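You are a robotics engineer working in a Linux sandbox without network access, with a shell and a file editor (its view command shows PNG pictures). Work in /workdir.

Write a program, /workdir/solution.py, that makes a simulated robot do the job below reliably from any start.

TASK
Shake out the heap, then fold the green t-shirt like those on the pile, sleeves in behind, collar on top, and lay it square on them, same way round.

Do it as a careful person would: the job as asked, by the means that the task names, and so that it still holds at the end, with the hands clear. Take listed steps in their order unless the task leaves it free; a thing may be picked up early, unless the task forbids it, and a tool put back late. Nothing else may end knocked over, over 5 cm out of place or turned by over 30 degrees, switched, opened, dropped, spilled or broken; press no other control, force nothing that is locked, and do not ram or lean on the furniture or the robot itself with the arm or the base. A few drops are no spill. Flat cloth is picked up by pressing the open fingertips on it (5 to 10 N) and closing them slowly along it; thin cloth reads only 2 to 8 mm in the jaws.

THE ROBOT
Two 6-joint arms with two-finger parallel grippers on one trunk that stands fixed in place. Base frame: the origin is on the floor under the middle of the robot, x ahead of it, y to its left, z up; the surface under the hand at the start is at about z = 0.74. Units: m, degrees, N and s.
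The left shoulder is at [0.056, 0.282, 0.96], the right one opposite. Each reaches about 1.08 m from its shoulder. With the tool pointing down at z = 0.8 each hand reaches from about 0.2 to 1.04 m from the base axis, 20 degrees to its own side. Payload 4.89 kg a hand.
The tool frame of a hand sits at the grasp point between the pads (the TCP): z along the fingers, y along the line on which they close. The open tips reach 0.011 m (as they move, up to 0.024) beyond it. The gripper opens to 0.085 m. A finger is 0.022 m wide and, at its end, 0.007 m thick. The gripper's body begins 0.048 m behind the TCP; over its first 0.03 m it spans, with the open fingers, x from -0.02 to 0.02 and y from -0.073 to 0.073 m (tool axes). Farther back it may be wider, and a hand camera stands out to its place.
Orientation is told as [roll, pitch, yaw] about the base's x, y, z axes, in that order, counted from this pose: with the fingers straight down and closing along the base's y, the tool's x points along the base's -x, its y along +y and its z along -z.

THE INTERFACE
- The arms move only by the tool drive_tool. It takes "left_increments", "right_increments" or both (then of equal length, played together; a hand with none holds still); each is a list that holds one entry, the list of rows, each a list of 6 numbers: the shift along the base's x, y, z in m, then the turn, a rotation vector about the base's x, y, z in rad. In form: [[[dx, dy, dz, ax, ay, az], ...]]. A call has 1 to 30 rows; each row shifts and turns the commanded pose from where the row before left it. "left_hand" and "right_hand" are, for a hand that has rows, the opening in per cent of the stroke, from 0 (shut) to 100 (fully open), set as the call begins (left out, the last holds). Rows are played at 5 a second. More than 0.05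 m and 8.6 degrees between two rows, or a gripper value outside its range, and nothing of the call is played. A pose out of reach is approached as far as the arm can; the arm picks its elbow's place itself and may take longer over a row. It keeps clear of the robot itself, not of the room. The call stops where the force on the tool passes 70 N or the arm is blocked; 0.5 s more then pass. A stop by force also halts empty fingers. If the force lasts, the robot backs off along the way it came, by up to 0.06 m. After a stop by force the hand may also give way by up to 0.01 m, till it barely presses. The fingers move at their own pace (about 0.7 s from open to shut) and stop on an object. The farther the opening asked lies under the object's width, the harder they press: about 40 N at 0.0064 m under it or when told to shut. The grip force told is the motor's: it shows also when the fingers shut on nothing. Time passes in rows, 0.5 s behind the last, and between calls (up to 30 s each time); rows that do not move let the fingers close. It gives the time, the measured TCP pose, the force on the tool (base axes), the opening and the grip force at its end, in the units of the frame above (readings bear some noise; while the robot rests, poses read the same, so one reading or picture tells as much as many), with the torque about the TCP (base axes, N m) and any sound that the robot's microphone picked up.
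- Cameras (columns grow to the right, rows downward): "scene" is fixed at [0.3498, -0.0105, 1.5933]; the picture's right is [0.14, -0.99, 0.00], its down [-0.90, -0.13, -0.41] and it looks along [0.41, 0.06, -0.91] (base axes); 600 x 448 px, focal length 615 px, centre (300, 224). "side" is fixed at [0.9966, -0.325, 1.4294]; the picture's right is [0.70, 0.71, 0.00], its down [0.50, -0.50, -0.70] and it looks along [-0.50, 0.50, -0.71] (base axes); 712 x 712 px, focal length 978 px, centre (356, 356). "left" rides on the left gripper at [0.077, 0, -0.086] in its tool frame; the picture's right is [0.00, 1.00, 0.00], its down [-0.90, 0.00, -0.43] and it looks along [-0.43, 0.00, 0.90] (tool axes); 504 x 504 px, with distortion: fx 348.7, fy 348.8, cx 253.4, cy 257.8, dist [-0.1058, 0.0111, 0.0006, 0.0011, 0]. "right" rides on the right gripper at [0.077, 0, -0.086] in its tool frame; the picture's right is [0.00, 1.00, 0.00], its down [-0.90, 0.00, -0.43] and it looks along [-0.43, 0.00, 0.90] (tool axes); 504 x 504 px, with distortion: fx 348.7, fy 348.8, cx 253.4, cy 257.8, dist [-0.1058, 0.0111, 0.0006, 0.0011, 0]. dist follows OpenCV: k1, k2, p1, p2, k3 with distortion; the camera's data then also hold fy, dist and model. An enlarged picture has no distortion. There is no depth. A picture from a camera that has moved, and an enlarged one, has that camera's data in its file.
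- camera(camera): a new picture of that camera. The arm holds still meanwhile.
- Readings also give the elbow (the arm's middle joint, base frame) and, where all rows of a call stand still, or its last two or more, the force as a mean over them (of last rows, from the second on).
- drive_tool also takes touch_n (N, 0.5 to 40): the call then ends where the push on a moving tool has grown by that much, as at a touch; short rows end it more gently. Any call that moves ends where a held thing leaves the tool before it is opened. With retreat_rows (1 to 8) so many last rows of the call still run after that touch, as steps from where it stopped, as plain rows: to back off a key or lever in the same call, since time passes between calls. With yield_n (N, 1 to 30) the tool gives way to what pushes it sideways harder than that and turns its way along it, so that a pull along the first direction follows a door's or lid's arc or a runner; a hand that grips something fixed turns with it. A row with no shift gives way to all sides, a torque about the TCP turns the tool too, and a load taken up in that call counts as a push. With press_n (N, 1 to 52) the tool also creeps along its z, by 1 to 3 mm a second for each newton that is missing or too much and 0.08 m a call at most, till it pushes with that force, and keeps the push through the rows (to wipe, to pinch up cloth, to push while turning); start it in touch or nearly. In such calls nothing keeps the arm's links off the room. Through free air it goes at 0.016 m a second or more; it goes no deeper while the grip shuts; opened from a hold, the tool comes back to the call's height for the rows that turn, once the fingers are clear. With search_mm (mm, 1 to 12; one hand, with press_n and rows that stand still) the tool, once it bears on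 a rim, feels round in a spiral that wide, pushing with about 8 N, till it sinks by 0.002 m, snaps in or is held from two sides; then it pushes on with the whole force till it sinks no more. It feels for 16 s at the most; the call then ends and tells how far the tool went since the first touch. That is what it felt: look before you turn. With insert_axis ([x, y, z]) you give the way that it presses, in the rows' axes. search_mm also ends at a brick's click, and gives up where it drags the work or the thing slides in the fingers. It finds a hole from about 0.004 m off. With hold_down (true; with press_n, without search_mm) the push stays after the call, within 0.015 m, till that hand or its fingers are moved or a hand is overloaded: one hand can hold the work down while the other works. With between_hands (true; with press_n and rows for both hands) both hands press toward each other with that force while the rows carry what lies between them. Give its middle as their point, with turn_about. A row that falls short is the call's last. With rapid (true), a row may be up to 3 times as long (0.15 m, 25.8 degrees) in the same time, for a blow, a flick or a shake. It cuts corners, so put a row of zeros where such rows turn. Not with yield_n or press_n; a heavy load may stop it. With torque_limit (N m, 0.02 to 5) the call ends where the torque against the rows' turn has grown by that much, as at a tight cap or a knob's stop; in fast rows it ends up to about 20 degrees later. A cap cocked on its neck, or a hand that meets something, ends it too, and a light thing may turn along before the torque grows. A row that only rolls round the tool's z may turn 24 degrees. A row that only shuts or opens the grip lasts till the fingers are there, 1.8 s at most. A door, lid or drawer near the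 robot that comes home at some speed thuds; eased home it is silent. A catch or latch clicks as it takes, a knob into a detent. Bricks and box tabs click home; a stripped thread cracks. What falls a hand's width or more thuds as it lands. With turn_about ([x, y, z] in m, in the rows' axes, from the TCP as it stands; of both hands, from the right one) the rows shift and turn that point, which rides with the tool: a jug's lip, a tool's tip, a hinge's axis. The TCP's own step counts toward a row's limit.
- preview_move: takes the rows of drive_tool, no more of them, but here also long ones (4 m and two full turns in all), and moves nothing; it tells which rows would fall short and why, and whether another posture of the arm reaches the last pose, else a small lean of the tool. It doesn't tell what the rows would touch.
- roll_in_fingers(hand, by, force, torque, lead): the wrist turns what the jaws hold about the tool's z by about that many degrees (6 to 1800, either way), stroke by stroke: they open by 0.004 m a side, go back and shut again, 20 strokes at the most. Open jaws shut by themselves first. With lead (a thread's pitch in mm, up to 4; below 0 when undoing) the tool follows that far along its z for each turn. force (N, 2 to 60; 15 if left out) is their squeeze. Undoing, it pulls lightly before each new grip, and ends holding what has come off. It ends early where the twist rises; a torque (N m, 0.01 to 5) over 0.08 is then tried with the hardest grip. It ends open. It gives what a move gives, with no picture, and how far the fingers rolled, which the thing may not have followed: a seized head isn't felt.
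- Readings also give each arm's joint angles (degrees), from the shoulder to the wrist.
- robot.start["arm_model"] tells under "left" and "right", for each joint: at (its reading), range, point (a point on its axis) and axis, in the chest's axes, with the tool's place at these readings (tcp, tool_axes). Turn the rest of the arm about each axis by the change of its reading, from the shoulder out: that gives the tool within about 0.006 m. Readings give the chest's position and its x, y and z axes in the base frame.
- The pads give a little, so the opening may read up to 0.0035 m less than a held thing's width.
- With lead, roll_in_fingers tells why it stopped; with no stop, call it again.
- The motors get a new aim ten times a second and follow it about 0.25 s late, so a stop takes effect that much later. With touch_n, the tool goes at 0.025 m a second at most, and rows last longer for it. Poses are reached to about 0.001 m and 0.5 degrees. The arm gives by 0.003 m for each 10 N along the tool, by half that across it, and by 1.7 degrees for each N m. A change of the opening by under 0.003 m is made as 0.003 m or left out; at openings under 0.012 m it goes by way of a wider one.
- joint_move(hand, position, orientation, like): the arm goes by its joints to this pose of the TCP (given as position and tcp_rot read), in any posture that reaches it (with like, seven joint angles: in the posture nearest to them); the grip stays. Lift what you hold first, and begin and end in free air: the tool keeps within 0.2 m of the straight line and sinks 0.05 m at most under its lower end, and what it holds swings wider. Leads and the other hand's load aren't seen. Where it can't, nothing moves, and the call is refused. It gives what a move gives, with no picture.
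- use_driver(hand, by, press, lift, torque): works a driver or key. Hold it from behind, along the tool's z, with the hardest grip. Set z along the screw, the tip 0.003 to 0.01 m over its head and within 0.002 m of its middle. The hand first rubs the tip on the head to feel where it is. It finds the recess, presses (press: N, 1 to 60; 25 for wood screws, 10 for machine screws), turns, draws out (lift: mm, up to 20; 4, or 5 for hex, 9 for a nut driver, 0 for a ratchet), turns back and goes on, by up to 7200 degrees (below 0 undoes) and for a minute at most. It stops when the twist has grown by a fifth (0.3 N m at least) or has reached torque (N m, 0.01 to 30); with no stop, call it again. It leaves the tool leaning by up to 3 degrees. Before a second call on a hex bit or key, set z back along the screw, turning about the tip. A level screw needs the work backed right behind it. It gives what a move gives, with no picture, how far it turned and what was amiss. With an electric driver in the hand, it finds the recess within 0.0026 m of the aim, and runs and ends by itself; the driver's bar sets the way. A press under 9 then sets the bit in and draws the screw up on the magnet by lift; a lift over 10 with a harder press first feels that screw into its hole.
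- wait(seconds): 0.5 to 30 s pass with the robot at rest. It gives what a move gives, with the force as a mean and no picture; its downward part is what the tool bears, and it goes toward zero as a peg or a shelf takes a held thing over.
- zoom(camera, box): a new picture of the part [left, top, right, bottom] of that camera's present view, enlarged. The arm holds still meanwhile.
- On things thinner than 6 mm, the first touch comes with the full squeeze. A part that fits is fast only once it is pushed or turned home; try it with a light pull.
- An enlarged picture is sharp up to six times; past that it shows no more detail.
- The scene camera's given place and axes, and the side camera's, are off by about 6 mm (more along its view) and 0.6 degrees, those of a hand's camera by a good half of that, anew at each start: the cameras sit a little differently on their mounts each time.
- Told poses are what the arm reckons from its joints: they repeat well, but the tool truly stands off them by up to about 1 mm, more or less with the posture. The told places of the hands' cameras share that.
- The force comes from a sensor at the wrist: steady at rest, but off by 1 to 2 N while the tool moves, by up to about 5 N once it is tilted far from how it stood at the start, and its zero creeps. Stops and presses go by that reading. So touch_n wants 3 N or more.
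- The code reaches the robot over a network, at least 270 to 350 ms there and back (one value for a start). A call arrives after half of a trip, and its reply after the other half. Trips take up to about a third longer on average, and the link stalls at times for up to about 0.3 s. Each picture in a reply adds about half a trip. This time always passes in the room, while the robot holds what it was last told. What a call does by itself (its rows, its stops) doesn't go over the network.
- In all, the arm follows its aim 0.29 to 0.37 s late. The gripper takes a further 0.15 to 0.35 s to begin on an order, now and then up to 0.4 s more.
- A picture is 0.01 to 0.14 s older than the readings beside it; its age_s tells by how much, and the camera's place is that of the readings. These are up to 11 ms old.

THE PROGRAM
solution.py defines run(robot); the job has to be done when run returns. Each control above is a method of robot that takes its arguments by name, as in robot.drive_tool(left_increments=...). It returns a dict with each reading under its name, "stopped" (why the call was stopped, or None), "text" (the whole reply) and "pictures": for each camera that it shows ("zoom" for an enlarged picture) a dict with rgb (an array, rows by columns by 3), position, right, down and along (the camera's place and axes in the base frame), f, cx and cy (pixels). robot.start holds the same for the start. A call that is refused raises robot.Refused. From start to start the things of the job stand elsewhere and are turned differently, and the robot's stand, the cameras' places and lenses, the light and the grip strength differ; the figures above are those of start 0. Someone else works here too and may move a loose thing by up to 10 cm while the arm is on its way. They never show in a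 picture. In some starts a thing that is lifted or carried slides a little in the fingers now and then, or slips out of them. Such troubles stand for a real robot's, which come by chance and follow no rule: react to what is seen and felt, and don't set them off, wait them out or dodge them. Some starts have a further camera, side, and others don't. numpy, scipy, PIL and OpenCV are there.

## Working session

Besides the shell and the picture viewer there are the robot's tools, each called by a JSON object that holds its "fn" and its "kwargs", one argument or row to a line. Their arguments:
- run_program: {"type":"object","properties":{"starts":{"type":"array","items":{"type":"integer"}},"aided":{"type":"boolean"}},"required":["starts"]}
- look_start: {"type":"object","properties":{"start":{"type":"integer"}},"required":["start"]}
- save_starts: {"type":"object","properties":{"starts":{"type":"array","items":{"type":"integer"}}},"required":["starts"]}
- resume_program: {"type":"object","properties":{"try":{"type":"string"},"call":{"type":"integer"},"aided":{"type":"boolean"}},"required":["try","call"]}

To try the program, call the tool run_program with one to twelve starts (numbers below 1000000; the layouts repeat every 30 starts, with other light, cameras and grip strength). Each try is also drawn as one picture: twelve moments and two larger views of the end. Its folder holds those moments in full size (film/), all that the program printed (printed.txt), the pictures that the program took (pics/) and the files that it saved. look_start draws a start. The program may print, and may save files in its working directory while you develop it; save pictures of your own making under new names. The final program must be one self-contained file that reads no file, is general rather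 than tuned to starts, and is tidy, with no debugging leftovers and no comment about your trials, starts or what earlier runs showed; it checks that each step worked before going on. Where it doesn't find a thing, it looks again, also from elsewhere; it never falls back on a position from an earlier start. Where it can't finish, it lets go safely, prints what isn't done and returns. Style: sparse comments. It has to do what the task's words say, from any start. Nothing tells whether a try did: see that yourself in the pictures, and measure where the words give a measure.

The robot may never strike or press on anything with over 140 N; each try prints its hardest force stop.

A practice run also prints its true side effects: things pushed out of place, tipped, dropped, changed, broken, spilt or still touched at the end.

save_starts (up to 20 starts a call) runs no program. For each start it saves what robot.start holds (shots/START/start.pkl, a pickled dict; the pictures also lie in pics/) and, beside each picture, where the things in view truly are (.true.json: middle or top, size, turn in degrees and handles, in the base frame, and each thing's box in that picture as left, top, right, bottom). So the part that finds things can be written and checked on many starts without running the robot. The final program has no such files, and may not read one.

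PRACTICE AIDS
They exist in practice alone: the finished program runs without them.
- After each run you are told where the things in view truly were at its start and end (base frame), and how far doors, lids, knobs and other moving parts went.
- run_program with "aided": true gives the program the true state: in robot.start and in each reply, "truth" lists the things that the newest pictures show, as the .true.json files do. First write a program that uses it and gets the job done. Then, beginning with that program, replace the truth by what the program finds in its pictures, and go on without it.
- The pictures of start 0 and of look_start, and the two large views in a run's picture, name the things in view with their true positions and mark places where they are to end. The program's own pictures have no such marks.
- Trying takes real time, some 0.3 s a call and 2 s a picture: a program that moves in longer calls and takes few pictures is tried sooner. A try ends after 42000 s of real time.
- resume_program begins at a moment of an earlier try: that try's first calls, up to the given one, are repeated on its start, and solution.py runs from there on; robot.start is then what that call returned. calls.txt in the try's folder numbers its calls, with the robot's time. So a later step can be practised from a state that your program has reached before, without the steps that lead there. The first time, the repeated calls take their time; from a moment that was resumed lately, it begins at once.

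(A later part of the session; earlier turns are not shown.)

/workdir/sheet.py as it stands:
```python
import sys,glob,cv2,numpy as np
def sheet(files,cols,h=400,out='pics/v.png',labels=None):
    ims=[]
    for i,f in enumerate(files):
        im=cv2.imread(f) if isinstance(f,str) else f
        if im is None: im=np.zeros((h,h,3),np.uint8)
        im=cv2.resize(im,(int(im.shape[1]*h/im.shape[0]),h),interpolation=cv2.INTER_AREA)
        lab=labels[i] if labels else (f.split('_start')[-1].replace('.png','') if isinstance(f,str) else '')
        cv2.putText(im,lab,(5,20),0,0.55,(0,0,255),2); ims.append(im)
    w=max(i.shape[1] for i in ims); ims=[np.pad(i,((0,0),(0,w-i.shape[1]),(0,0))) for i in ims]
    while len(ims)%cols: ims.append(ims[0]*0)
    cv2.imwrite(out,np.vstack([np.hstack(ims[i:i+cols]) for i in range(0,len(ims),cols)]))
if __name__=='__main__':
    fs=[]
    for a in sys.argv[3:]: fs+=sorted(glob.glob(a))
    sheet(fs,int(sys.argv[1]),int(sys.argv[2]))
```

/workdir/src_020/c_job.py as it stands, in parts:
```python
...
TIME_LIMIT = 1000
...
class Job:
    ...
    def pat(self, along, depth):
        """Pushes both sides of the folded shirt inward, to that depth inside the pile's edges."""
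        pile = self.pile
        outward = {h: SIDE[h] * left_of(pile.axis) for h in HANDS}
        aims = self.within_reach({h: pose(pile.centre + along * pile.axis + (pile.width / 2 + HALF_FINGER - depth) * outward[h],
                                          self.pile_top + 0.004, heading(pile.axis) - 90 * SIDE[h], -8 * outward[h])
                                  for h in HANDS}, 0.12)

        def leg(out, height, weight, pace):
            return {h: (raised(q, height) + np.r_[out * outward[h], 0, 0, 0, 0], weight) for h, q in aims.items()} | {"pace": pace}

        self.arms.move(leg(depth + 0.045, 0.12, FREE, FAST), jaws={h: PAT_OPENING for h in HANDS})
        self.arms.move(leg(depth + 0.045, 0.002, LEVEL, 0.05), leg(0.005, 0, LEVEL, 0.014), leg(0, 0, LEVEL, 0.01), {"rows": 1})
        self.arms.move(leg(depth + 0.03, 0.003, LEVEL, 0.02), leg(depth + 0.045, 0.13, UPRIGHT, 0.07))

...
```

```bash
cd /workdir && for d in runs/020_*; do echo $d $(awk '{printf "%s", ($4=="camera")?"c":"d"}' $d/calls.txt | tail -c 75); done; ls runs/020_start146/film
```

```text
runs/020_start120 dcdccdddddddddcdcdccdddddddcdcdccddddddcdccddddddcdcdcdcddddccdddddddcddddc
runs/020_start121 dddddcdccdddddddddcdccdddddddcdccddddddcdccddddddcdcdcdcddddccdddddddcddddc
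runs/020_start125 cdcdcdcdcdcdccdddddddddcdccdddddddcdccddddddcdccddddddcdcdcdcddddccdddddddc
runs/020_start127 dcdcdccdddddddddcdccdddddddcdcdccddddddcdccddddddcdcdcdcddddccdddddddcddddc
runs/020_start128 dddcdccdddddddddcdcdccdddddddcdccddddddcdccddddddcdcdcdcddddccdddddddcddddc
runs/020_start130 dcdcdccdddddddddcdcdccdddddddcdccddddddcdccddddddcdcdcdcddddccdddddddcddddc
runs/020_start134 cdccdddddddddcdccdddddddcdcdccddddddcdccddddddcdcdcdcddddccddddddddddcddddc
runs/020_start137 dddddcdccdddddddddcdccdddddddcdccddddddcdccddddddcdcdcdcddddccdddddddcddddc
runs/020_start139 dcdcdcdccdddddddddcdccdddddddcdccddddddcdccddddddcdcdcdcddddccdddddddcddddc
runs/020_start142 cdddddddddcdccdddddddddcdccdddddddcdccddddddcdccddddddcdcdcdcddddccdddddddc
runs/020_start146 cdddddddddcdccdddddddddcdccdddddddcdccddddddcdccddddddcdcdcdcddddccdddddddc
runs/020_start147 dcdcdccdddddddddcdccdddddddcdcdccddddddcdccddddddcdcdcdcddddccdddddddcddddc
00_0s.png
01_25s.png
02_47s.png
03_75s.png
04_108s.png
05_134s.png
06_161s.png
07_206s.png
08_256s.png
09_318s.png
10_376s.png
11_471s.png
```

```bash
cd /workdir && python3 sheet.py 3 504 'runs/020_start146/pics/046_left.png' 'runs/020_start146/pics/072_left.png' 'runs/020_start146/pics/086_left.png' 'runs/020_start146/pics/087_right.png' 'runs/020_start146/pics/246_left.png' 'runs/020_start146/pics/247_right.png'
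```

```text
(no output)
```

View /workdir/pics/v.png

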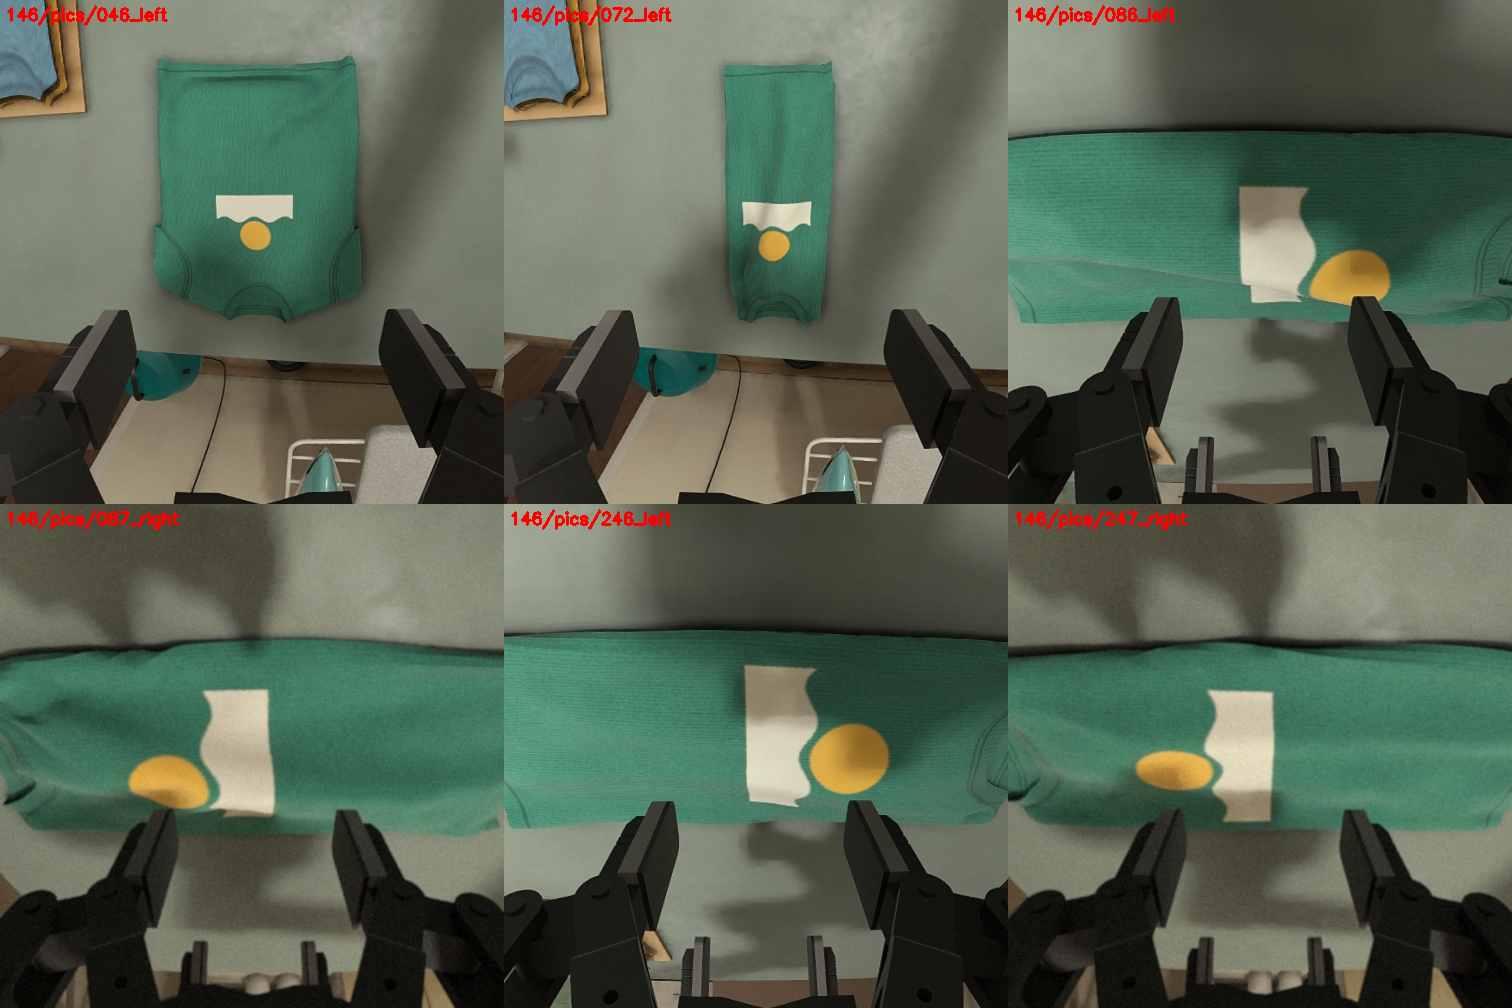

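```bash
cd /workdir && for s in 130 146; do awk '{printf "%s:%s%s ", $1,$2,($4=="camera")?"c":""}' runs/020_start$s/calls.txt | fold -w 220; echo; echo; done; ls runs/020_start130/film; python3 sheet.py 3 504 'runs/020_start130/pics/03[23]_*.png' 'runs/020_start130/film/0[23]_*.png' 'runs/020_start146/pics/12[68]_*.png'
```

```text
1:1.8 2:2.1c 3:3.8 4:4.1c 5:6.5 6:6.8c 7:9.3 8:9.6c 9:11.9 10:12.2c 11:14.4 12:14.8c 13:15.3c 14:17.6 15:19.1 16:21.1 17:24.2 18:30.1 19:34.5 20:38.3 21:41.4 22:45.0 23:45.3c 24:48.8 25:49.1c 26:49.6c 27:52.7 28:54.2 29:
60.1 30:64.1 31:66.5 32:70.2 33:76.4 34:80.0 35:83.2 36:83.5c 37:86.4 38:86.7c 39:87.2c 40:90.3 41:91.8 42:94.9 43:97.2 44:99.2 45:103.8 46:106.9 47:109.9 48:113.3 49:113.6c 50:116.0 51:116.4c 52:119.4 53:119.7c 54:120.2
c 55:122.4 56:124.0 57:129.9 58:133.3 59:135.3 60:138.9 61:142.7 62:145.4 63:148.4 64:148.7c 65:151.0 66:151.3c 67:154.9 68:155.2c 69:155.8c 70:157.7 71:159.2 72:161.8 73:165.1 74:168.7 75:171.2 76:173.1 77:173.4c 78:176
.2 79:176.5c 80:177.0c 81:179.0 82:180.5 83:186.4 84:190.0 85:192.8 86:195.4 87:195.7c 88:199.3 89:199.6c 90:200.2c 91:202.2 92:203.7 93:206.4 94:209.9 95:212.7 96:215.9 97:216.2c 98:218.5 99:218.8c 100:221.4 101:221.8c 
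102:225.6 103:225.9c 104:227.9 105:232.4 106:233.7 107:236.9 108:237.2c 109:237.8c 110:240.7 111:242.2 112:248.1 113:252.4 114:255.4 115:258.1 116:261.3 117:261.6c 118:265.2 119:268.6 120:270.3 121:273.5 122:273.8c 

1:1.8 2:2.1c 3:4.8 4:5.2c 5:7.0 6:7.3c 7:8.9 8:9.3c 9:11.8 10:12.2c 11:14.3 12:14.6c 13:18.3 14:18.6c 15:19.2c 16:21.4 17:23.1 18:24.9 19:27.7 20:34.7 21:39.1 22:42.2 23:44.4 24:47.2 25:47.6c 26:50.3 27:50.6c 28:51.2c 29
:53.3 30:54.9 31:57.6 32:61.7 33:65.3 34:69.0 35:70.8 36:71.2c 37:75.0 38:75.3c 39:75.9c 40:78.1 41:79.7 42:85.8 43:89.4 44:91.4 45:94.0 46:94.3c 47:97.2 48:97.5c 49:98.1c 50:100.2 51:101.8 52:107.8 53:111.5 54:113.9 55:
116.4 56:116.8c 57:119.6 58:120.0c 59:122.6 60:123.0c 61:126.9 62:127.3c 63:129.3 64:132.7 65:134.2 66:136.8 67:137.1c 68:137.8c 69:139.9 70:141.6 71:147.6 72:150.2 73:151.8 74:156.5 75:160.9 76:164.6 77:166.9 78:169.3 7
9:169.6c 80:172.5 81:175.1 82:178.0 83:180.5 84:180.8c 85:184.3 86:184.7c 87:187.2 88:187.5c 89:191.1 90:193.0 91:194.6 92:197.2 93:199.0 94:206.1 95:207.5 96:210.4 97:213.2 98:213.6c 99:216.7 100:217.1c 101:217.7c 102:2
20.9 103:222.5 104:228.5 105:230.4 106:233.5 107:239.7 108:242.6 109:244.3 110:244.7c 111:247.0 112:247.3c 113:247.9c 114:250.2 115:251.8 116:253.8 117:256.3 118:258.6 119:263.4 120:266.4 121:268.8 122:271.8 123:272.1c 1
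24:275.4 125:275.7c 126:276.3c 127:278.5 128:280.1 129:286.2 130:289.2 131:292.0 132:295.6 133:298.9 134:301.7 135:303.6 136:304.0c 137:305.7 138:306.1c 139:308.9 140:309.3c 141:309.9c 142:312.1 143:313.8 144:315.8 145:3
18.4 146:320.3 147:324.8 148:327.9 149:330.1 150:332.5 151:332.8c 152:335.6 153:335.9c 154:336.5c 155:338.8 156:340.4 157:346.4 158:350.2 159:352.5 160:356.1 161:359.1 162:361.9 163:365.3 164:365.6c 165:367.9 166:368.3c 
167:368.8c 168:371.9 169:373.5 170:375.5 171:379.0 172:382.6 173:385.2 174:387.8 175:388.1c 176:390.4 177:390.7c 178:391.3c 179:393.3 180:395.0 181:401.0 182:404.6 183:406.6 184:408.6 185:409.0c 186:411.4 187:411.7c 188:
412.3c 189:414.4 190:416.0 191:422.0 192:425.6 193:428.5 194:431.0 195:431.3c 196:433.6 197:433.9c 198:436.5 199:436.8c 200:440.8 201:441.1c 202:443.0 203:446.6 204:448.3 205:451.0 206:451.4c 207:451.9c 208:454.0 209:455
.6 210:458.4 211:462.9 212:466.0 213:468.2 214:470.6 215:471.0c 

00_0s.png
01_18s.png
02_38s.png
03_60s.png
04_83s.png
05_104s.png
06_116s.png
07_139s.png
08_169s.png
09_200s.png
10_238s.png
11_274s.png
```

View /workdir/pics/v.png

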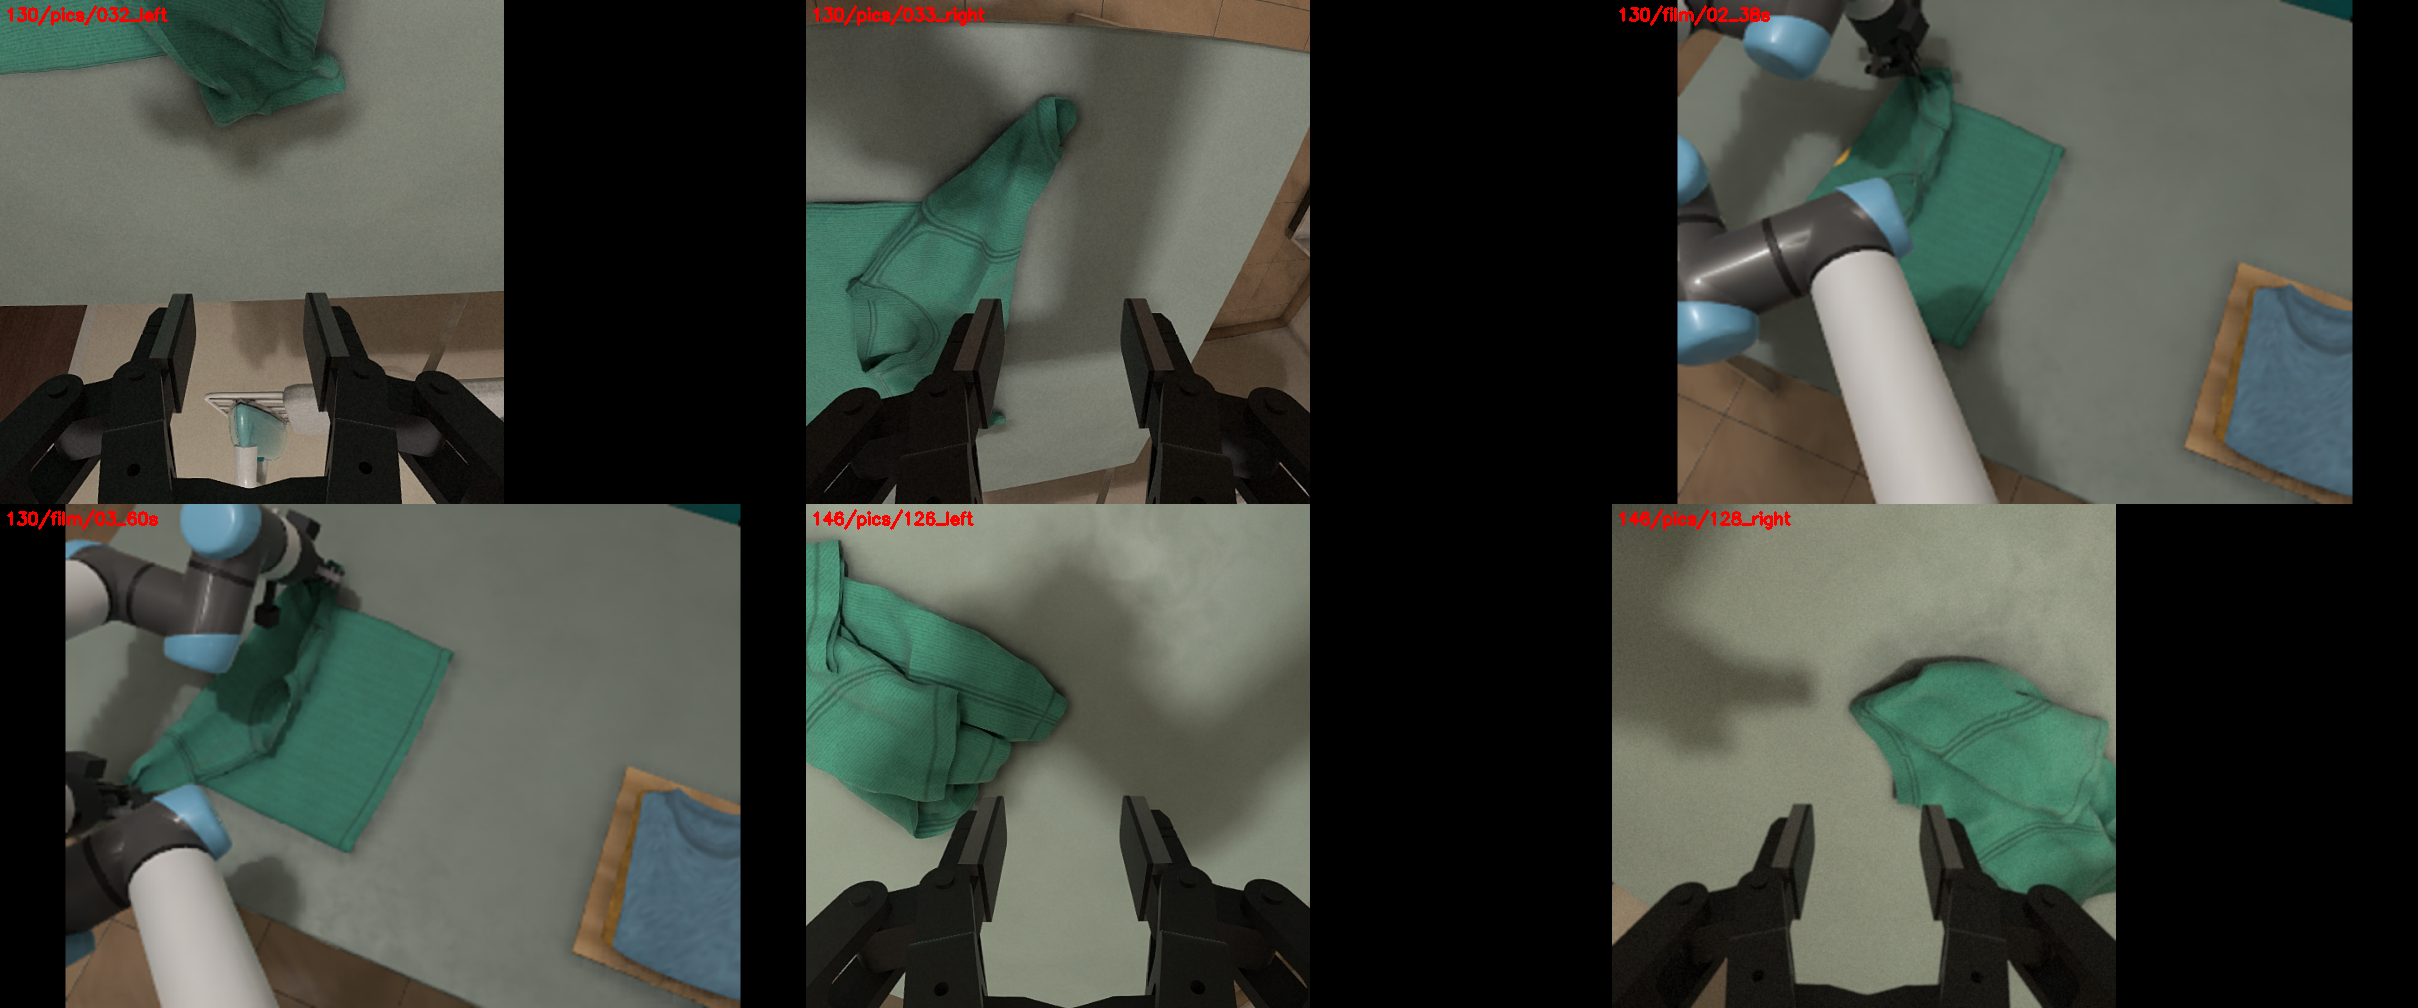

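```bash
cd /workdir && cp solution.py solution_020.py && sed -i 's/self.pile_top + 0.004, heading/self.pile_top + 0.006, heading/' src/c_job.py && grep -n "pile_top + " src/c_job.py && cat > src/v_var.py <<'EOF'

DEFAULTS=dict(FAULTS={},TIME_LIMIT=760)
VAR={13:dict(FAULTS={('stack',1):(['left','right'],0.8)}),18:dict(FAULTS={('fold_side',2):(['right'],0.35)}),
     4:dict(FAULTS={('stack',2):(['right'],0.4)}),24:dict(FAULTS={('stack',1):(['right'],0.9)}),
     3:dict(FAULTS={('shake_out',2):(['right'],0.3)}),11:dict(FAULTS={('spread',2):(['left'],0.5)}),
     16:dict(FAULTS={('shake_out',3):(['left'],0.5)}),20:dict(FAULTS={('fold_side',1):(['left'],0.5)}),
     25:dict(FAULTS={('stack',2):(['left'],0.7)}),28:dict(FAULTS={('spread',1):(['right'],0.8)})}
EOF
./build.sh a_arm b_see c_job v_var && OMP_NUM_THREADS=1 python3 dry4.py 21 29 | cut -c1-200
```

```text
411:                                          self.pile_top + 0.006, heading(pile.axis) - 90 * SIDE[h], -8 * outward[h])
21 t 159 calls 94 cpu 6.4 down.up.flat.half.strip.done  [] ['FLAW None size [-5.  8.] edges [-5.  7.  1.  1.]', 'PRINT undone: None']
29 t 134 calls 77 cpu 5.0 up.flat.half.strip.done  [] ['FLAW None size [-4.  9.] edges [-6.  8.  1.  1.]', 'PRINT undone: None']
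```

{"fn": "run_program", "kwargs": {
  "starts": [93,94,101,103,106,108,110,111,114,115,118,119],
  "aided": true
}}

```text
start 93: the program ran to its end; ended at 258 s after 113 calls; force stops 0; side effects: none; picture: runs/021_start93/film.png
truly, at the start (base frame, m): green t-shirt middle [0.853, 0.179, 0.772], its own corners (two of the hem, then the upper outer ends) [[0.774, 0.175, 0.741], [0.846, 0.184, 0.741], [0.902, 0.081, 0.741], [0.798, 0.256, 0.741]], the middle of its top edge [0.937, 0.157, 0.745], 21% lying open; folded blue t-shirt middle [0.815, -0.235, 0.779], turned -89.0 degrees; folded yellow t-shirt middle [0.825, -0.231, 0.758], turned -91.0 degrees; linen board middle [0.82, -0.23, 0.744], turned -90.0 degrees
truly, at the end (base frame, m): green t-shirt middle [0.814, -0.237, 0.808], its own corners (two of the hem, then the upper outer ends) [[0.911, -0.215, 0.807], [0.922, -0.275, 0.806], [0.871, -0.257, 0.807], [0.846, -0.233, 0.804]], the middle of its top edge [0.915, -0.229, 0.806], 25% lying open; folded blue t-shirt middle [0.815, -0.235, 0.779], turned -89.0 degrees; folded yellow t-shirt middle [0.825, -0.231, 0.758], turned -91.0 degrees; linen board middle [0.82, -0.23, 0.744], turned -90.0 degrees
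Trying again: the cloth slipped out of the fingers
undone: None

start 94: the program ran to its end; ended at 549 s after 233 calls; force stops 0; side effects: none; picture: runs/021_start94/film.png
truly, at the start (base frame, m): green t-shirt middle [0.697, 0.061, 0.772], its own corners (two of the hem, then the upper outer ends) [[0.776, 0.066, 0.741], [0.704, 0.057, 0.741], [0.648, 0.159, 0.741], [0.752, -0.016, 0.741]], the middle of its top edge [0.613, 0.083, 0.745], 20% lying open; folded blue t-shirt middle [0.655, -0.33, 0.779], turned -86.0 degrees; folded yellow t-shirt middle [0.668, -0.324, 0.758], turned -89.0 degrees; linen board middle [0.66, -0.325, 0.744], turned -87.0 degrees
truly, at the end (base frame, m): green t-shirt middle [0.641, -0.33, 0.807], its own corners (two of the hem, then the upper outer ends) [[0.699, -0.222, 0.78], [0.759, -0.397, 0.799], [0.696, -0.32, 0.804], [0.679, -0.258, 0.806]], the middle of its top edge [0.751, -0.334, 0.797], 26% lying open; folded blue t-shirt middle [0.655, -0.33, 0.779], turned -86.0 degrees; folded yellow t-shirt middle [0.668, -0.324, 0.758], turned -89.0 degrees; linen board middle [0.66, -0.325, 0.744], turned -87.0 degrees
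Trying again: the cloth slipped out of the fingers
undone: the shirt is creased

start 101: the program ran to its end; ended at 770 s after 315 calls; force stops 0; side effects: none; picture: runs/021_start101/film.png
truly, at the start (base frame, m): green t-shirt middle [0.847, 0.161, 0.772], its own corners (two of the hem, then the upper outer ends) [[0.926, 0.165, 0.741], [0.854, 0.156, 0.741], [0.798, 0.259, 0.741], [0.902, 0.084, 0.741]], the middle of its top edge [0.763, 0.183, 0.745], 20% lying open; folded blue t-shirt middle [0.75, -0.141, 0.779], turned -85.0 degrees; folded yellow t-shirt middle [0.762, -0.133, 0.758], turned -88.0 degrees; linen board middle [0.755, -0.136, 0.744], turned -86.0 degrees
truly, at the end (base frame, m): green t-shirt middle [0.883, 0.291, 0.749], its own corners (two of the hem, then the upper outer ends) [[0.832, 0.519, 0.75], [0.727, 0.248, 0.742], [0.986, 0.037, 0.752], [0.81, 0.431, 0.751]], the middle of its top edge [0.814, 0.219, 0.746], 55% lying open; folded blue t-shirt middle [0.75, -0.141, 0.779], turned -85.0 degrees; folded yellow t-shirt middle [0.762, -0.133, 0.758], turned -88.0 degrees; linen board middle [0.755, -0.136, 0.744], turned -86.0 degrees
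Trying again: the cloth slipped out of the fingers
Trying again: the fingers do not get hold of the cloth
Trying again: the cloth slipped out of the fingers
undone: the shirt is not folded

start 103: the program ran to its end; ended at 622 s after 272 calls; force stops 0; side effects: none; picture: runs/021_start103/film.png
truly, at the start (base frame, m): green t-shirt middle [0.747, 0.011, 0.772], its own corners (two of the hem, then the upper outer ends) [[0.826, 0.016, 0.741], [0.754, 0.007, 0.741], [0.698, 0.109, 0.741], [0.802, -0.066, 0.741]], the middle of its top edge [0.663, 0.033, 0.745], 20% lying open; folded blue t-shirt middle [0.666, -0.383, 0.779], turned -84.0 degrees; folded yellow t-shirt middle [0.678, -0.375, 0.758], turned -87.0 degrees; linen board middle [0.67, -0.378, 0.744], turned -86.0 degrees
truly, at the end (base frame, m): green t-shirt middle [0.664, -0.373, 0.807], its own corners (two of the hem, then the upper outer ends) [[0.761, -0.289, 0.802], [0.766, -0.415, 0.793], [0.716, -0.382, 0.802], [0.729, -0.364, 0.799]], the middle of its top edge [0.772, -0.369, 0.798], 27% lying open; folded blue t-shirt middle [0.666, -0.383, 0.779], turned -84.0 degrees; folded yellow t-shirt middle [0.678, -0.375, 0.758], turned -87.0 degrees; linen board middle [0.67, -0.378, 0.744], turned -86.0 degrees
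Trying again: the cloth slipped out of the fingers
undone: the shirt is creased

start 106: the program ran to its end; ended at 391 s after 164 calls; force stops 0; side effects: none; picture: runs/021_start106/film.png
truly, at the start (base frame, m): green t-shirt middle [0.847, 0.161, 0.772], its own corners (two of the hem, then the upper outer ends) [[0.926, 0.165, 0.741], [0.854, 0.156, 0.741], [0.798, 0.259, 0.741], [0.902, 0.084, 0.741]], the middle of its top edge [0.763, 0.183, 0.745], 20% lying open; folded blue t-shirt middle [0.755, -0.159, 0.779], turned -82.0 degrees; folded yellow t-shirt middle [0.766, -0.148, 0.758], turned -84.0 degrees; linen board middle [0.759, -0.154, 0.744], turned -83.0 degrees
truly, at the end (base frame, m): green t-shirt middle [0.747, -0.158, 0.806], its own corners (two of the hem, then the upper outer ends) [[0.853, -0.083, 0.795], [0.863, -0.18, 0.798], [0.79, -0.174, 0.816], [0.794, -0.145, 0.797]], the middle of its top edge [0.845, -0.15, 0.799], 25% lying open; folded blue t-shirt middle [0.755, -0.159, 0.779], turned -82.0 degrees; folded yellow t-shirt middle [0.766, -0.148, 0.758], turned -84.0 degrees; linen board middle [0.759, -0.154, 0.744], turned -83.0 degrees
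Trying again: the cloth slipped out of the fingers
undone: None

start 108: the program ran to its end; ended at 610 s after 269 calls; force stops 0; side effects: none; picture: runs/021_start108/film.png
truly, at the start (base frame, m): green t-shirt middle [0.797, 0.111, 0.772], its own corners (two of the hem, then the upper outer ends) [[0.876, 0.115, 0.741], [0.804, 0.106, 0.741], [0.748, 0.209, 0.741], [0.852, 0.034, 0.741]], the middle of its top edge [0.713, 0.133, 0.745], 20% lying open; folded blue t-shirt middle [0.716, -0.244, 0.779], turned -92.0 degrees; folded yellow t-shirt middle [0.726, -0.242, 0.758], turned -94.0 degrees; linen board middle [0.722, -0.239, 0.744], turned -93.0 degrees
truly, at the end (base frame, m): green t-shirt middle [0.71, -0.251, 0.807], its own corners (two of the hem, then the upper outer ends) [[0.783, -0.219, 0.801], [0.816, -0.286, 0.796], [0.739, -0.234, 0.796], [0.746, -0.228, 0.802]], the middle of its top edge [0.81, -0.271, 0.795], 24% lying open; folded blue t-shirt middle [0.716, -0.244, 0.779], turned -92.0 degrees; folded yellow t-shirt middle [0.726, -0.242, 0.758], turned -94.0 degrees; linen board middle [0.722, -0.239, 0.744], turned -93.0 degrees
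Trying again: the cloth slipped out of the fingers
Trying again: the cloth slipped out of the fingers
undone: None

start 110: the program ran to its end; ended at 317 s after 144 calls; force stops 0; side effects: none; picture: runs/021_start110/film.png
truly, at the start (base frame, m): green t-shirt middle [0.803, 0.129, 0.772], its own corners (two of the hem, then the upper outer ends) [[0.724, 0.125, 0.741], [0.796, 0.134, 0.741], [0.852, 0.031, 0.741], [0.748, 0.206, 0.741]], the middle of its top edge [0.887, 0.107, 0.745], 21% lying open; folded blue t-shirt middle [0.728, -0.282, 0.779], turned -99.0 degrees; folded yellow t-shirt middle [0.738, -0.285, 0.758], turned -101.0 degrees; linen board middle [0.734, -0.278, 0.744], turned -100.0 degrees
truly, at the end (base frame, m): green t-shirt middle [0.723, -0.286, 0.807], its own corners (two of the hem, then the upper outer ends) [[0.844, -0.256, 0.793], [0.83, -0.343, 0.806], [0.766, -0.302, 0.802], [0.76, -0.308, 0.799]], the middle of its top edge [0.823, -0.294, 0.814], 25% lying open; folded blue t-shirt middle [0.728, -0.282, 0.779], turned -99.0 degrees; folded yellow t-shirt middle [0.738, -0.285, 0.758], turned -101.0 degrees; linen board middle [0.734, -0.278, 0.744], turned -100.0 degrees
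Trying again: the cloth slipped out of the fingers
undone: None

start 111: the program ran to its end; ended at 211 s after 96 calls; force stops 0; side effects: none; picture: runs/021_start111/film.png
truly, at the start (base frame, m): green t-shirt middle [0.803, 0.129, 0.772], its own corners (two of the hem, then the upper outer ends) [[0.724, 0.125, 0.741], [0.796, 0.134, 0.741], [0.852, 0.031, 0.741], [0.748, 0.206, 0.741]], the middle of its top edge [0.887, 0.107, 0.745], 21% lying open; folded blue t-shirt middle [0.712, -0.171, 0.779], turned -88.0 degrees; folded yellow t-shirt middle [0.722, -0.166, 0.758], turned -91.0 degrees; linen board middle [0.717, -0.166, 0.744], turned -89.0 degrees
truly, at the end (base frame, m): green t-shirt middle [0.713, -0.173, 0.808], its own corners (two of the hem, then the upper outer ends) [[0.815, -0.125, 0.798], [0.789, -0.191, 0.798], [0.767, -0.169, 0.811], [0.776, -0.138, 0.811]], the middle of its top edge [0.814, -0.188, 0.791], 25% lying open; folded blue t-shirt middle [0.712, -0.171, 0.779], turned -88.0 degrees; folded yellow t-shirt middle [0.722, -0.166, 0.758], turned -91.0 degrees; linen board middle [0.717, -0.166, 0.744], turned -89.0 degrees
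undone: None

start 114: the program ran to its end; ended at 424 s after 191 calls; force stops 1, the hardest at 70 N; side effects: none; picture: runs/021_start114/film.png
truly, at the start (base frame, m): green t-shirt middle [0.447, 0.011, 0.772], its own corners (two of the hem, then the upper outer ends) [[0.526, 0.016, 0.741], [0.454, 0.007, 0.741], [0.398, 0.109, 0.741], [0.502, -0.066, 0.741]], the middle of its top edge [0.363, 0.033, 0.745], 20% lying open; folded blue t-shirt middle [0.362, -0.327, 0.779], turned -96.0 degrees; folded yellow t-shirt middle [0.372, -0.33, 0.758], turned -99.0 degrees; linen board middle [0.368, -0.323, 0.744], turned -97.0 degrees
truly, at the end (base frame, m): green t-shirt middle [0.356, -0.325, 0.805], its own corners (two of the hem, then the upper outer ends) [[0.464, -0.298, 0.8], [0.45, -0.38, 0.798], [0.397, -0.335, 0.807], [0.391, -0.341, 0.801]], the middle of its top edge [0.464, -0.337, 0.8], 25% lying open; folded blue t-shirt middle [0.362, -0.327, 0.779], turned -96.0 degrees; folded yellow t-shirt middle [0.372, -0.33, 0.758], turned -99.0 degrees; linen board middle [0.368, -0.323, 0.744], turned -97.0 degrees
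Trying again: the cloth slipped out of the fingers
undone: None

start 115: the program ran to its end; ended at 175 s after 82 calls; force stops 0; side effects: none; picture: runs/021_start115/film.png
truly, at the start (base frame, m): green t-shirt middle [0.697, 0.061, 0.772], its own corners (two of the hem, then the upper outer ends) [[0.776, 0.065, 0.741], [0.704, 0.056, 0.741], [0.648, 0.159, 0.741], [0.752, -0.016, 0.741]], the middle of its top edge [0.613, 0.083, 0.745], 20% lying open; folded blue t-shirt middle [0.649, -0.332, 0.779], turned -79.0 degrees; folded yellow t-shirt middle [0.66, -0.319, 0.758], turned -81.0 degrees; linen board middle [0.653, -0.326, 0.744], turned -80.0 degrees
truly, at the end (base frame, m): green t-shirt middle [0.652, -0.331, 0.806], its own corners (two of the hem, then the upper outer ends) [[0.754, -0.299, 0.8], [0.758, -0.356, 0.796], [0.692, -0.347, 0.813], [0.681, -0.326, 0.803]], the middle of its top edge [0.746, -0.31, 0.798], 26% lying open; folded blue t-shirt middle [0.649, -0.332, 0.779], turned -79.0 degrees; folded yellow t-shirt middle [0.66, -0.319, 0.758], turned -81.0 degrees; linen board middle [0.653, -0.326, 0.744], turned -80.0 degrees
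undone: None

start 118: the program ran to its end; ended at 170 s after 80 calls; force stops 0; side effects: none; picture: runs/021_start118/film.png
truly, at the start (base frame, m): green t-shirt middle [0.447, 0.011, 0.772], its own corners (two of the hem, then the upper outer ends) [[0.526, 0.016, 0.741], [0.454, 0.007, 0.741], [0.398, 0.109, 0.741], [0.502, -0.066, 0.741]], the middle of its top edge [0.363, 0.033, 0.745], 20% lying open; folded blue t-shirt middle [0.415, -0.385, 0.779], turned -89.0 degrees; folded yellow t-shirt middle [0.425, -0.38, 0.758], turned -91.0 degrees; linen board middle [0.42, -0.38, 0.744], turned -90.0 degrees
truly, at the end (base frame, m): green t-shirt middle [0.405, -0.385, 0.807], its own corners (two of the hem, then the upper outer ends) [[0.502, -0.356, 0.799], [0.484, -0.392, 0.814], [0.44, -0.415, 0.81], [0.443, -0.385, 0.802]], the middle of its top edge [0.511, -0.379, 0.793], 24% lying open; folded blue t-shirt middle [0.415, -0.385, 0.779], turned -89.0 degrees; folded yellow t-shirt middle [0.425, -0.38, 0.758], turned -91.0 degrees; linen board middle [0.42, -0.38, 0.744], turned -90.0 degrees
undone: None

start 119: the program ran to its end; ended at 168 s after 79 calls; force stops 0; side effects: none; picture: runs/021_start119/film.png
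truly, at the start (base frame, m): green t-shirt middle [0.697, 0.061, 0.772], its own corners (two of the hem, then the upper outer ends) [[0.776, 0.066, 0.741], [0.704, 0.057, 0.741], [0.648, 0.159, 0.741], [0.752, -0.016, 0.741]], the middle of its top edge [0.613, 0.083, 0.745], 20% lying open; folded blue t-shirt middle [0.665, -0.334, 0.779], turned -89.0 degrees; folded yellow t-shirt middle [0.675, -0.33, 0.758], turned -91.0 degrees; linen board middle [0.67, -0.33, 0.744], turned -90.0 degrees
truly, at the end (base frame, m): green t-shirt middle [0.66, -0.339, 0.807], its own corners (two of the hem, then the upper outer ends) [[0.753, -0.308, 0.794], [0.769, -0.374, 0.799], [0.7, -0.346, 0.806], [0.7, -0.331, 0.796]], the middle of its top edge [0.752, -0.342, 0.791], 24% lying open; folded blue t-shirt middle [0.665, -0.334, 0.779], turned -89.0 degrees; folded yellow t-shirt middle [0.675, -0.33, 0.758], turned -91.0 degrees; linen board middle [0.67, -0.33, 0.744], turned -90.0 degrees
undone: None
```

```bash
cd /workdir && cp solution_020.py solution.py && for s in 94 101 103 108 114; do echo "== $s"; grep -E "FAULT|PRINT|FLAW|STOP st|cam c.._(heap|lay|flat|half|strip|end|mishap|off)" runs/021_start$s/log.txt | grep -v "force on the tool changed" | awk '{ if ($2=="cam") printf "%s ", $3; else print "\n  " substr($0,1,250)}'; echo; done
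```

```text
== 94

  4 {'FAULTS': {('stack', 2): (['right'], 0.4)}}
c04_heap_left c07_lay_left c10_flat_left c11_flat_left c14_half_left c17_strip_left 
  FAULT stack (['right'], 0.4)

  PRINT Trying again: the cloth slipped out of the fingers
c23_mishap_left c26_lay_left c29_lay_left c32_lay_left c35_lay_left c38_flat_left c41_flat_left c44_lay_left c45_lay_left c48_lay_left c49_lay_left c52_half_left c55_strip_left 
  FLAW the shirt is creased size [ 4. 13.] edges [-2. 11.  6.  2.]

  PRINT undone: the shirt is creased

== 101

  11 {'FAULTS': {('spread', 2): (['left'], 0.5)}}
c05_heap_left c06_heap_left c09_lay_left 
  FAULT spread (['left'], 0.5)

  PRINT Trying again: the cloth slipped out of the fingers
c12_mishap_left c15_lay_left c18_lay_left c21_lay_left c24_lay_left c27_flat_left c30_flat_left 
  122 shake_out.pinch n=1 t=281.5 r=6806 | [0.937, 0.232, 0.742, 1, 0, 17] F[-0.7, -1.6, 1.4] op0.0 | [0.623, 0.068, 0.746, 0, 0, 18] F[0.3, 0.6, 2.8] op6.7 STOP stopped in row 1 (left hand): the held thing left the tool; the commanded pose is now the 

  125 shake_out.pinch n=1 t=288.2 r=7029 | [0.937, 0.232, 0.742, 1, 0, 17] F[0.1, -0.6, 0.1] op0.0 | [0.623, 0.068, 0.747, 0, 0, 18] F[0.0, 0.2, 2.3] op6.7 STOP stopped in row 1 (left hand): the held thing left the tool; the commanded pose is now the m

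  PRINT Trying again: the fingers do not get hold of the cloth
c33_mishap_left c36_lay_left c39_lay_left c42_lay_left c45_lay_left 
  186 shake_out.pinch n=1 t=440.3 r=9305 | [0.863, 0.387, 0.742, 0, 0, 75] F[-0.3, -0.1, 1.2] op0.0 | [0.727, 0.093, 0.747, 1, 0, 75] F[-0.4, 0.7, 3.2] op6.4 STOP stopped in row 1 (left hand): the held thing left the tool; the commanded pose is now the
c48_lay_left c51_flat_left c54_lay_left 
  235 shake_out.pinch n=1 t=562.2 r=11681 | [1.069, 0.308, 0.752, 38, -18, -9] F[0.2, 2.6, 0.0] op6.4 | [0.679, 0.329, 0.748, 12, 12, 48] F[0.2, 0.1, 2.0] op3.8 STOP stopped in row 1 (right hand): the held thing left the tool; the commanded pose is now

  PRINT Trying again: the cloth slipped out of the fingers
c57_mishap_left c60_lay_left c63_lay_left c66_flat_left c69_flat_left c72_lay_left 
  PRINT undone: the shirt is not folded

== 103

  13 {'FAULTS': {('stack', 1): (['left', 'right'], 0.8)}}
c05_heap_left c06_heap_left c09_lay_left c12_flat_left c15_half_left c18_strip_left 
  FAULT stack (['left', 'right'], 0.8)

  PRINT Trying again: the cloth slipped out of the fingers
c24_mishap_left c25_mishap_left c27_off_left c30_lay_left c33_flat_left c36_lay_left c39_flat_left c42_lay_left c45_flat_left c48_lay_left c51_lay_left c54_lay_left c57_flat_left c60_half_left c63_strip_left 
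  FLAW the shirt is creased size [-3. 16.] edges [ 1. 11. -4.  5.]

  PRINT undone: the shirt is creased

== 108

  18 {'FAULTS': {('fold_side', 2): (['right'], 0.35)}}
c04_heap_left c05_heap_left c08_lay_left c11_flat_left c14_half_left 
  FAULT fold_side (['right'], 0.35)

  PRINT Trying again: the cloth slipped out of the fingers
c17_mishap_left c20_lay_left c23_flat_left c26_flat_left c29_flat_left c32_lay_left c35_lay_left c38_flat_left 
  148 shake_out.stretch n=16 t=330.2 r=7627 | [0.731, 0.196, 1.117, 0, 0, 89] F[0.2, -0.7, 0.3] op0.0 | [0.668, -0.158, 1.117, 0, 0, 89] F[0.7, -0.6, -0.6] op4.0 STOP stopped in row 6 (left hand): the held thing left the tool; the commanded pose is now

  PRINT Trying again: the cloth slipped out of the fingers
c41_mishap_left c44_lay_left c47_lay_left c50_lay_left c53_lay_left c56_flat_left c59_half_left c62_strip_left 
  FLAW None size [-4. -3.] edges [ 2. -9. -5.  5.]

  PRINT undone: None

== 114

  24 {'FAULTS': {('stack', 1): (['right'], 0.9)}}
c05_heap_left c06_heap_left c09_lay_left c12_flat_left c15_half_left c18_strip_left 
  FAULT stack (['right'], 0.9)

  PRINT Trying again: the cloth slipped out of the fingers

  77 put_down.draw_aside n=24 t=164.2 r=3774 | [0.503, -0.261, 1.214, 10, -18, -95] F[-0.3, -0.3, -1.1] op0.0 | [0.503, -0.338, 1.058, 0, 11, -1] F[0.8, 0.3, 0.1] op85.2 STOP stopped in row 6 (left hand): the force on the tool passed its limit at 70 N 
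c24_strip_left c25_strip_left c27_off_left c30_lay_left c33_lay_left c36_lay_left c39_flat_left c42_half_left c45_strip_left 
  FLAW None size [-0. -4.] edges [ 5. -1. -5. -3.]

  PRINT undone: None
```

```bash
cd /workdir && grep -n -A14 "FAULT stack" runs/021_start114/log.txt | cut -c1-230; ls runs/021_start114/film; python3 sheet.py 3 450 'runs/021_start114/film/0[45]_*.png' 'runs/021_start114/c2[4567]*.png'
```

```text
96:FAULT stack (['right'], 0.9)
97-72 stack n=16 t=153.5 r=3220 | [0.499, -0.286, 1.018, 8, -21, -95] F[0.6, 1.2, -0.8] op7.1 | [0.492, -0.389, 1.019, 12, 19, 85] F[1.0, -0.7, 0.3] op6.5 
98-73 stack n=4 t=155.8 r=3372 | [0.499, -0.286, 1.018, 8, -21, -95] F[0.3, 1.2, -0.9] op7.1 | [0.492, -0.39, 1.019, 12, 19, 85] F[1.1, -0.3, 0.6] op40.5 
99-74 stack n=4 t=158.1 r=3503 | [0.499, -0.286, 1.018, 8, -21, -95] F[0.1, 1.1, -0.8] op7.1 | [0.492, -0.39, 1.019, 12, 19, 85] F[0.9, -0.5, 0.4] op0.0 
100-75 stack n=1 t=159.3 r=3557 | [0.499, -0.286, 1.018, 8, -21, -95] F[0.1, 1.3, -1.0] op7.1 | [0.492, -0.39, 1.019, 12, 19, 85] F[1.2, -0.3, 0.4] op0.0 
101-PRINT Trying again: the cloth slipped out of the fingers
102-76 put_down.draw_aside n=10 t=162.3 r=3683 | [0.5, -0.286, 1.018, 11, -35, -95] F[0.0, -0.6, -1.6] op7.1 | [0.505, -0.351, 1.049, -3, 15, -1] F[0.7, -0.1, 0.1] op85.2 
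103-77 put_down.draw_aside n=24 t=164.2 r=3774 | [0.503, -0.261, 1.214, 10, -18, -95] F[-0.3, -0.3, -1.1] op0.0 | [0.503, -0.338, 1.058, 0, 11, -1] F[0.8, 0.3, 0.1] op85.2 STOP stopped in row 6 (left hand): the force on the tool p
104-78  n=4 t=166.9 r=3864 | [0.503, -0.261, 1.214, 10, -18, -95] F[0.0, 0.4, -0.3] op84.8 | [0.503, -0.337, 1.059, 0, 11, -1] F[0.5, 0.3, -0.3] op85.2  stops so far: 1, the hardest at 70 N
105-79 find_shirt n=7 t=169.3 r=3873 | [0.638, 0.131, 1.182, -14, 0, 0] F[0.2, 0.2, -0.9] op84.8 | [0.5, -0.33, 1.05, 0, 0, 0] F[1.0, -0.3, 0.6] op85.2  stops so far: 1, the hardest at 70 N
106-80 cam c24_strip_left 
107-      own [[0.53, -0.122, 0.749], [0.455, -0.107, 0.742], [0.505, -0.215, 0.741], [0.522, -0.16, 0.764]] neck [0.58, -0.131, 0.773] top 0.838
108-81 find_shirt n=3 t=171.5 r=3883 | [0.452, -0.097, 1.233, -6, -12, 0] F[0.6, -0.1, -1.1] op84.8 | [0.499, -0.33, 1.05, 0, 0, 0] F[1.3, -0.7, 0.1] op85.2  stops so far: 1, the hardest at 70 N
109-82 cam c25_strip_left 
110-      own [[0.53, -0.122, 0.749], [0.455, -0.107, 0.742], [0.505, -0.215, 0.741], [0.522, -0.16, 0.764]] neck [0.58, -0.131, 0.773] top 0.838
00_0s.png
01_16s.png
02_48s.png
03_70s.png
04_99s.png
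05_125s.png
06_162s.png
07_197s.png
08_250s.png
09_294s.png
10_366s.png
11_424s.png
```

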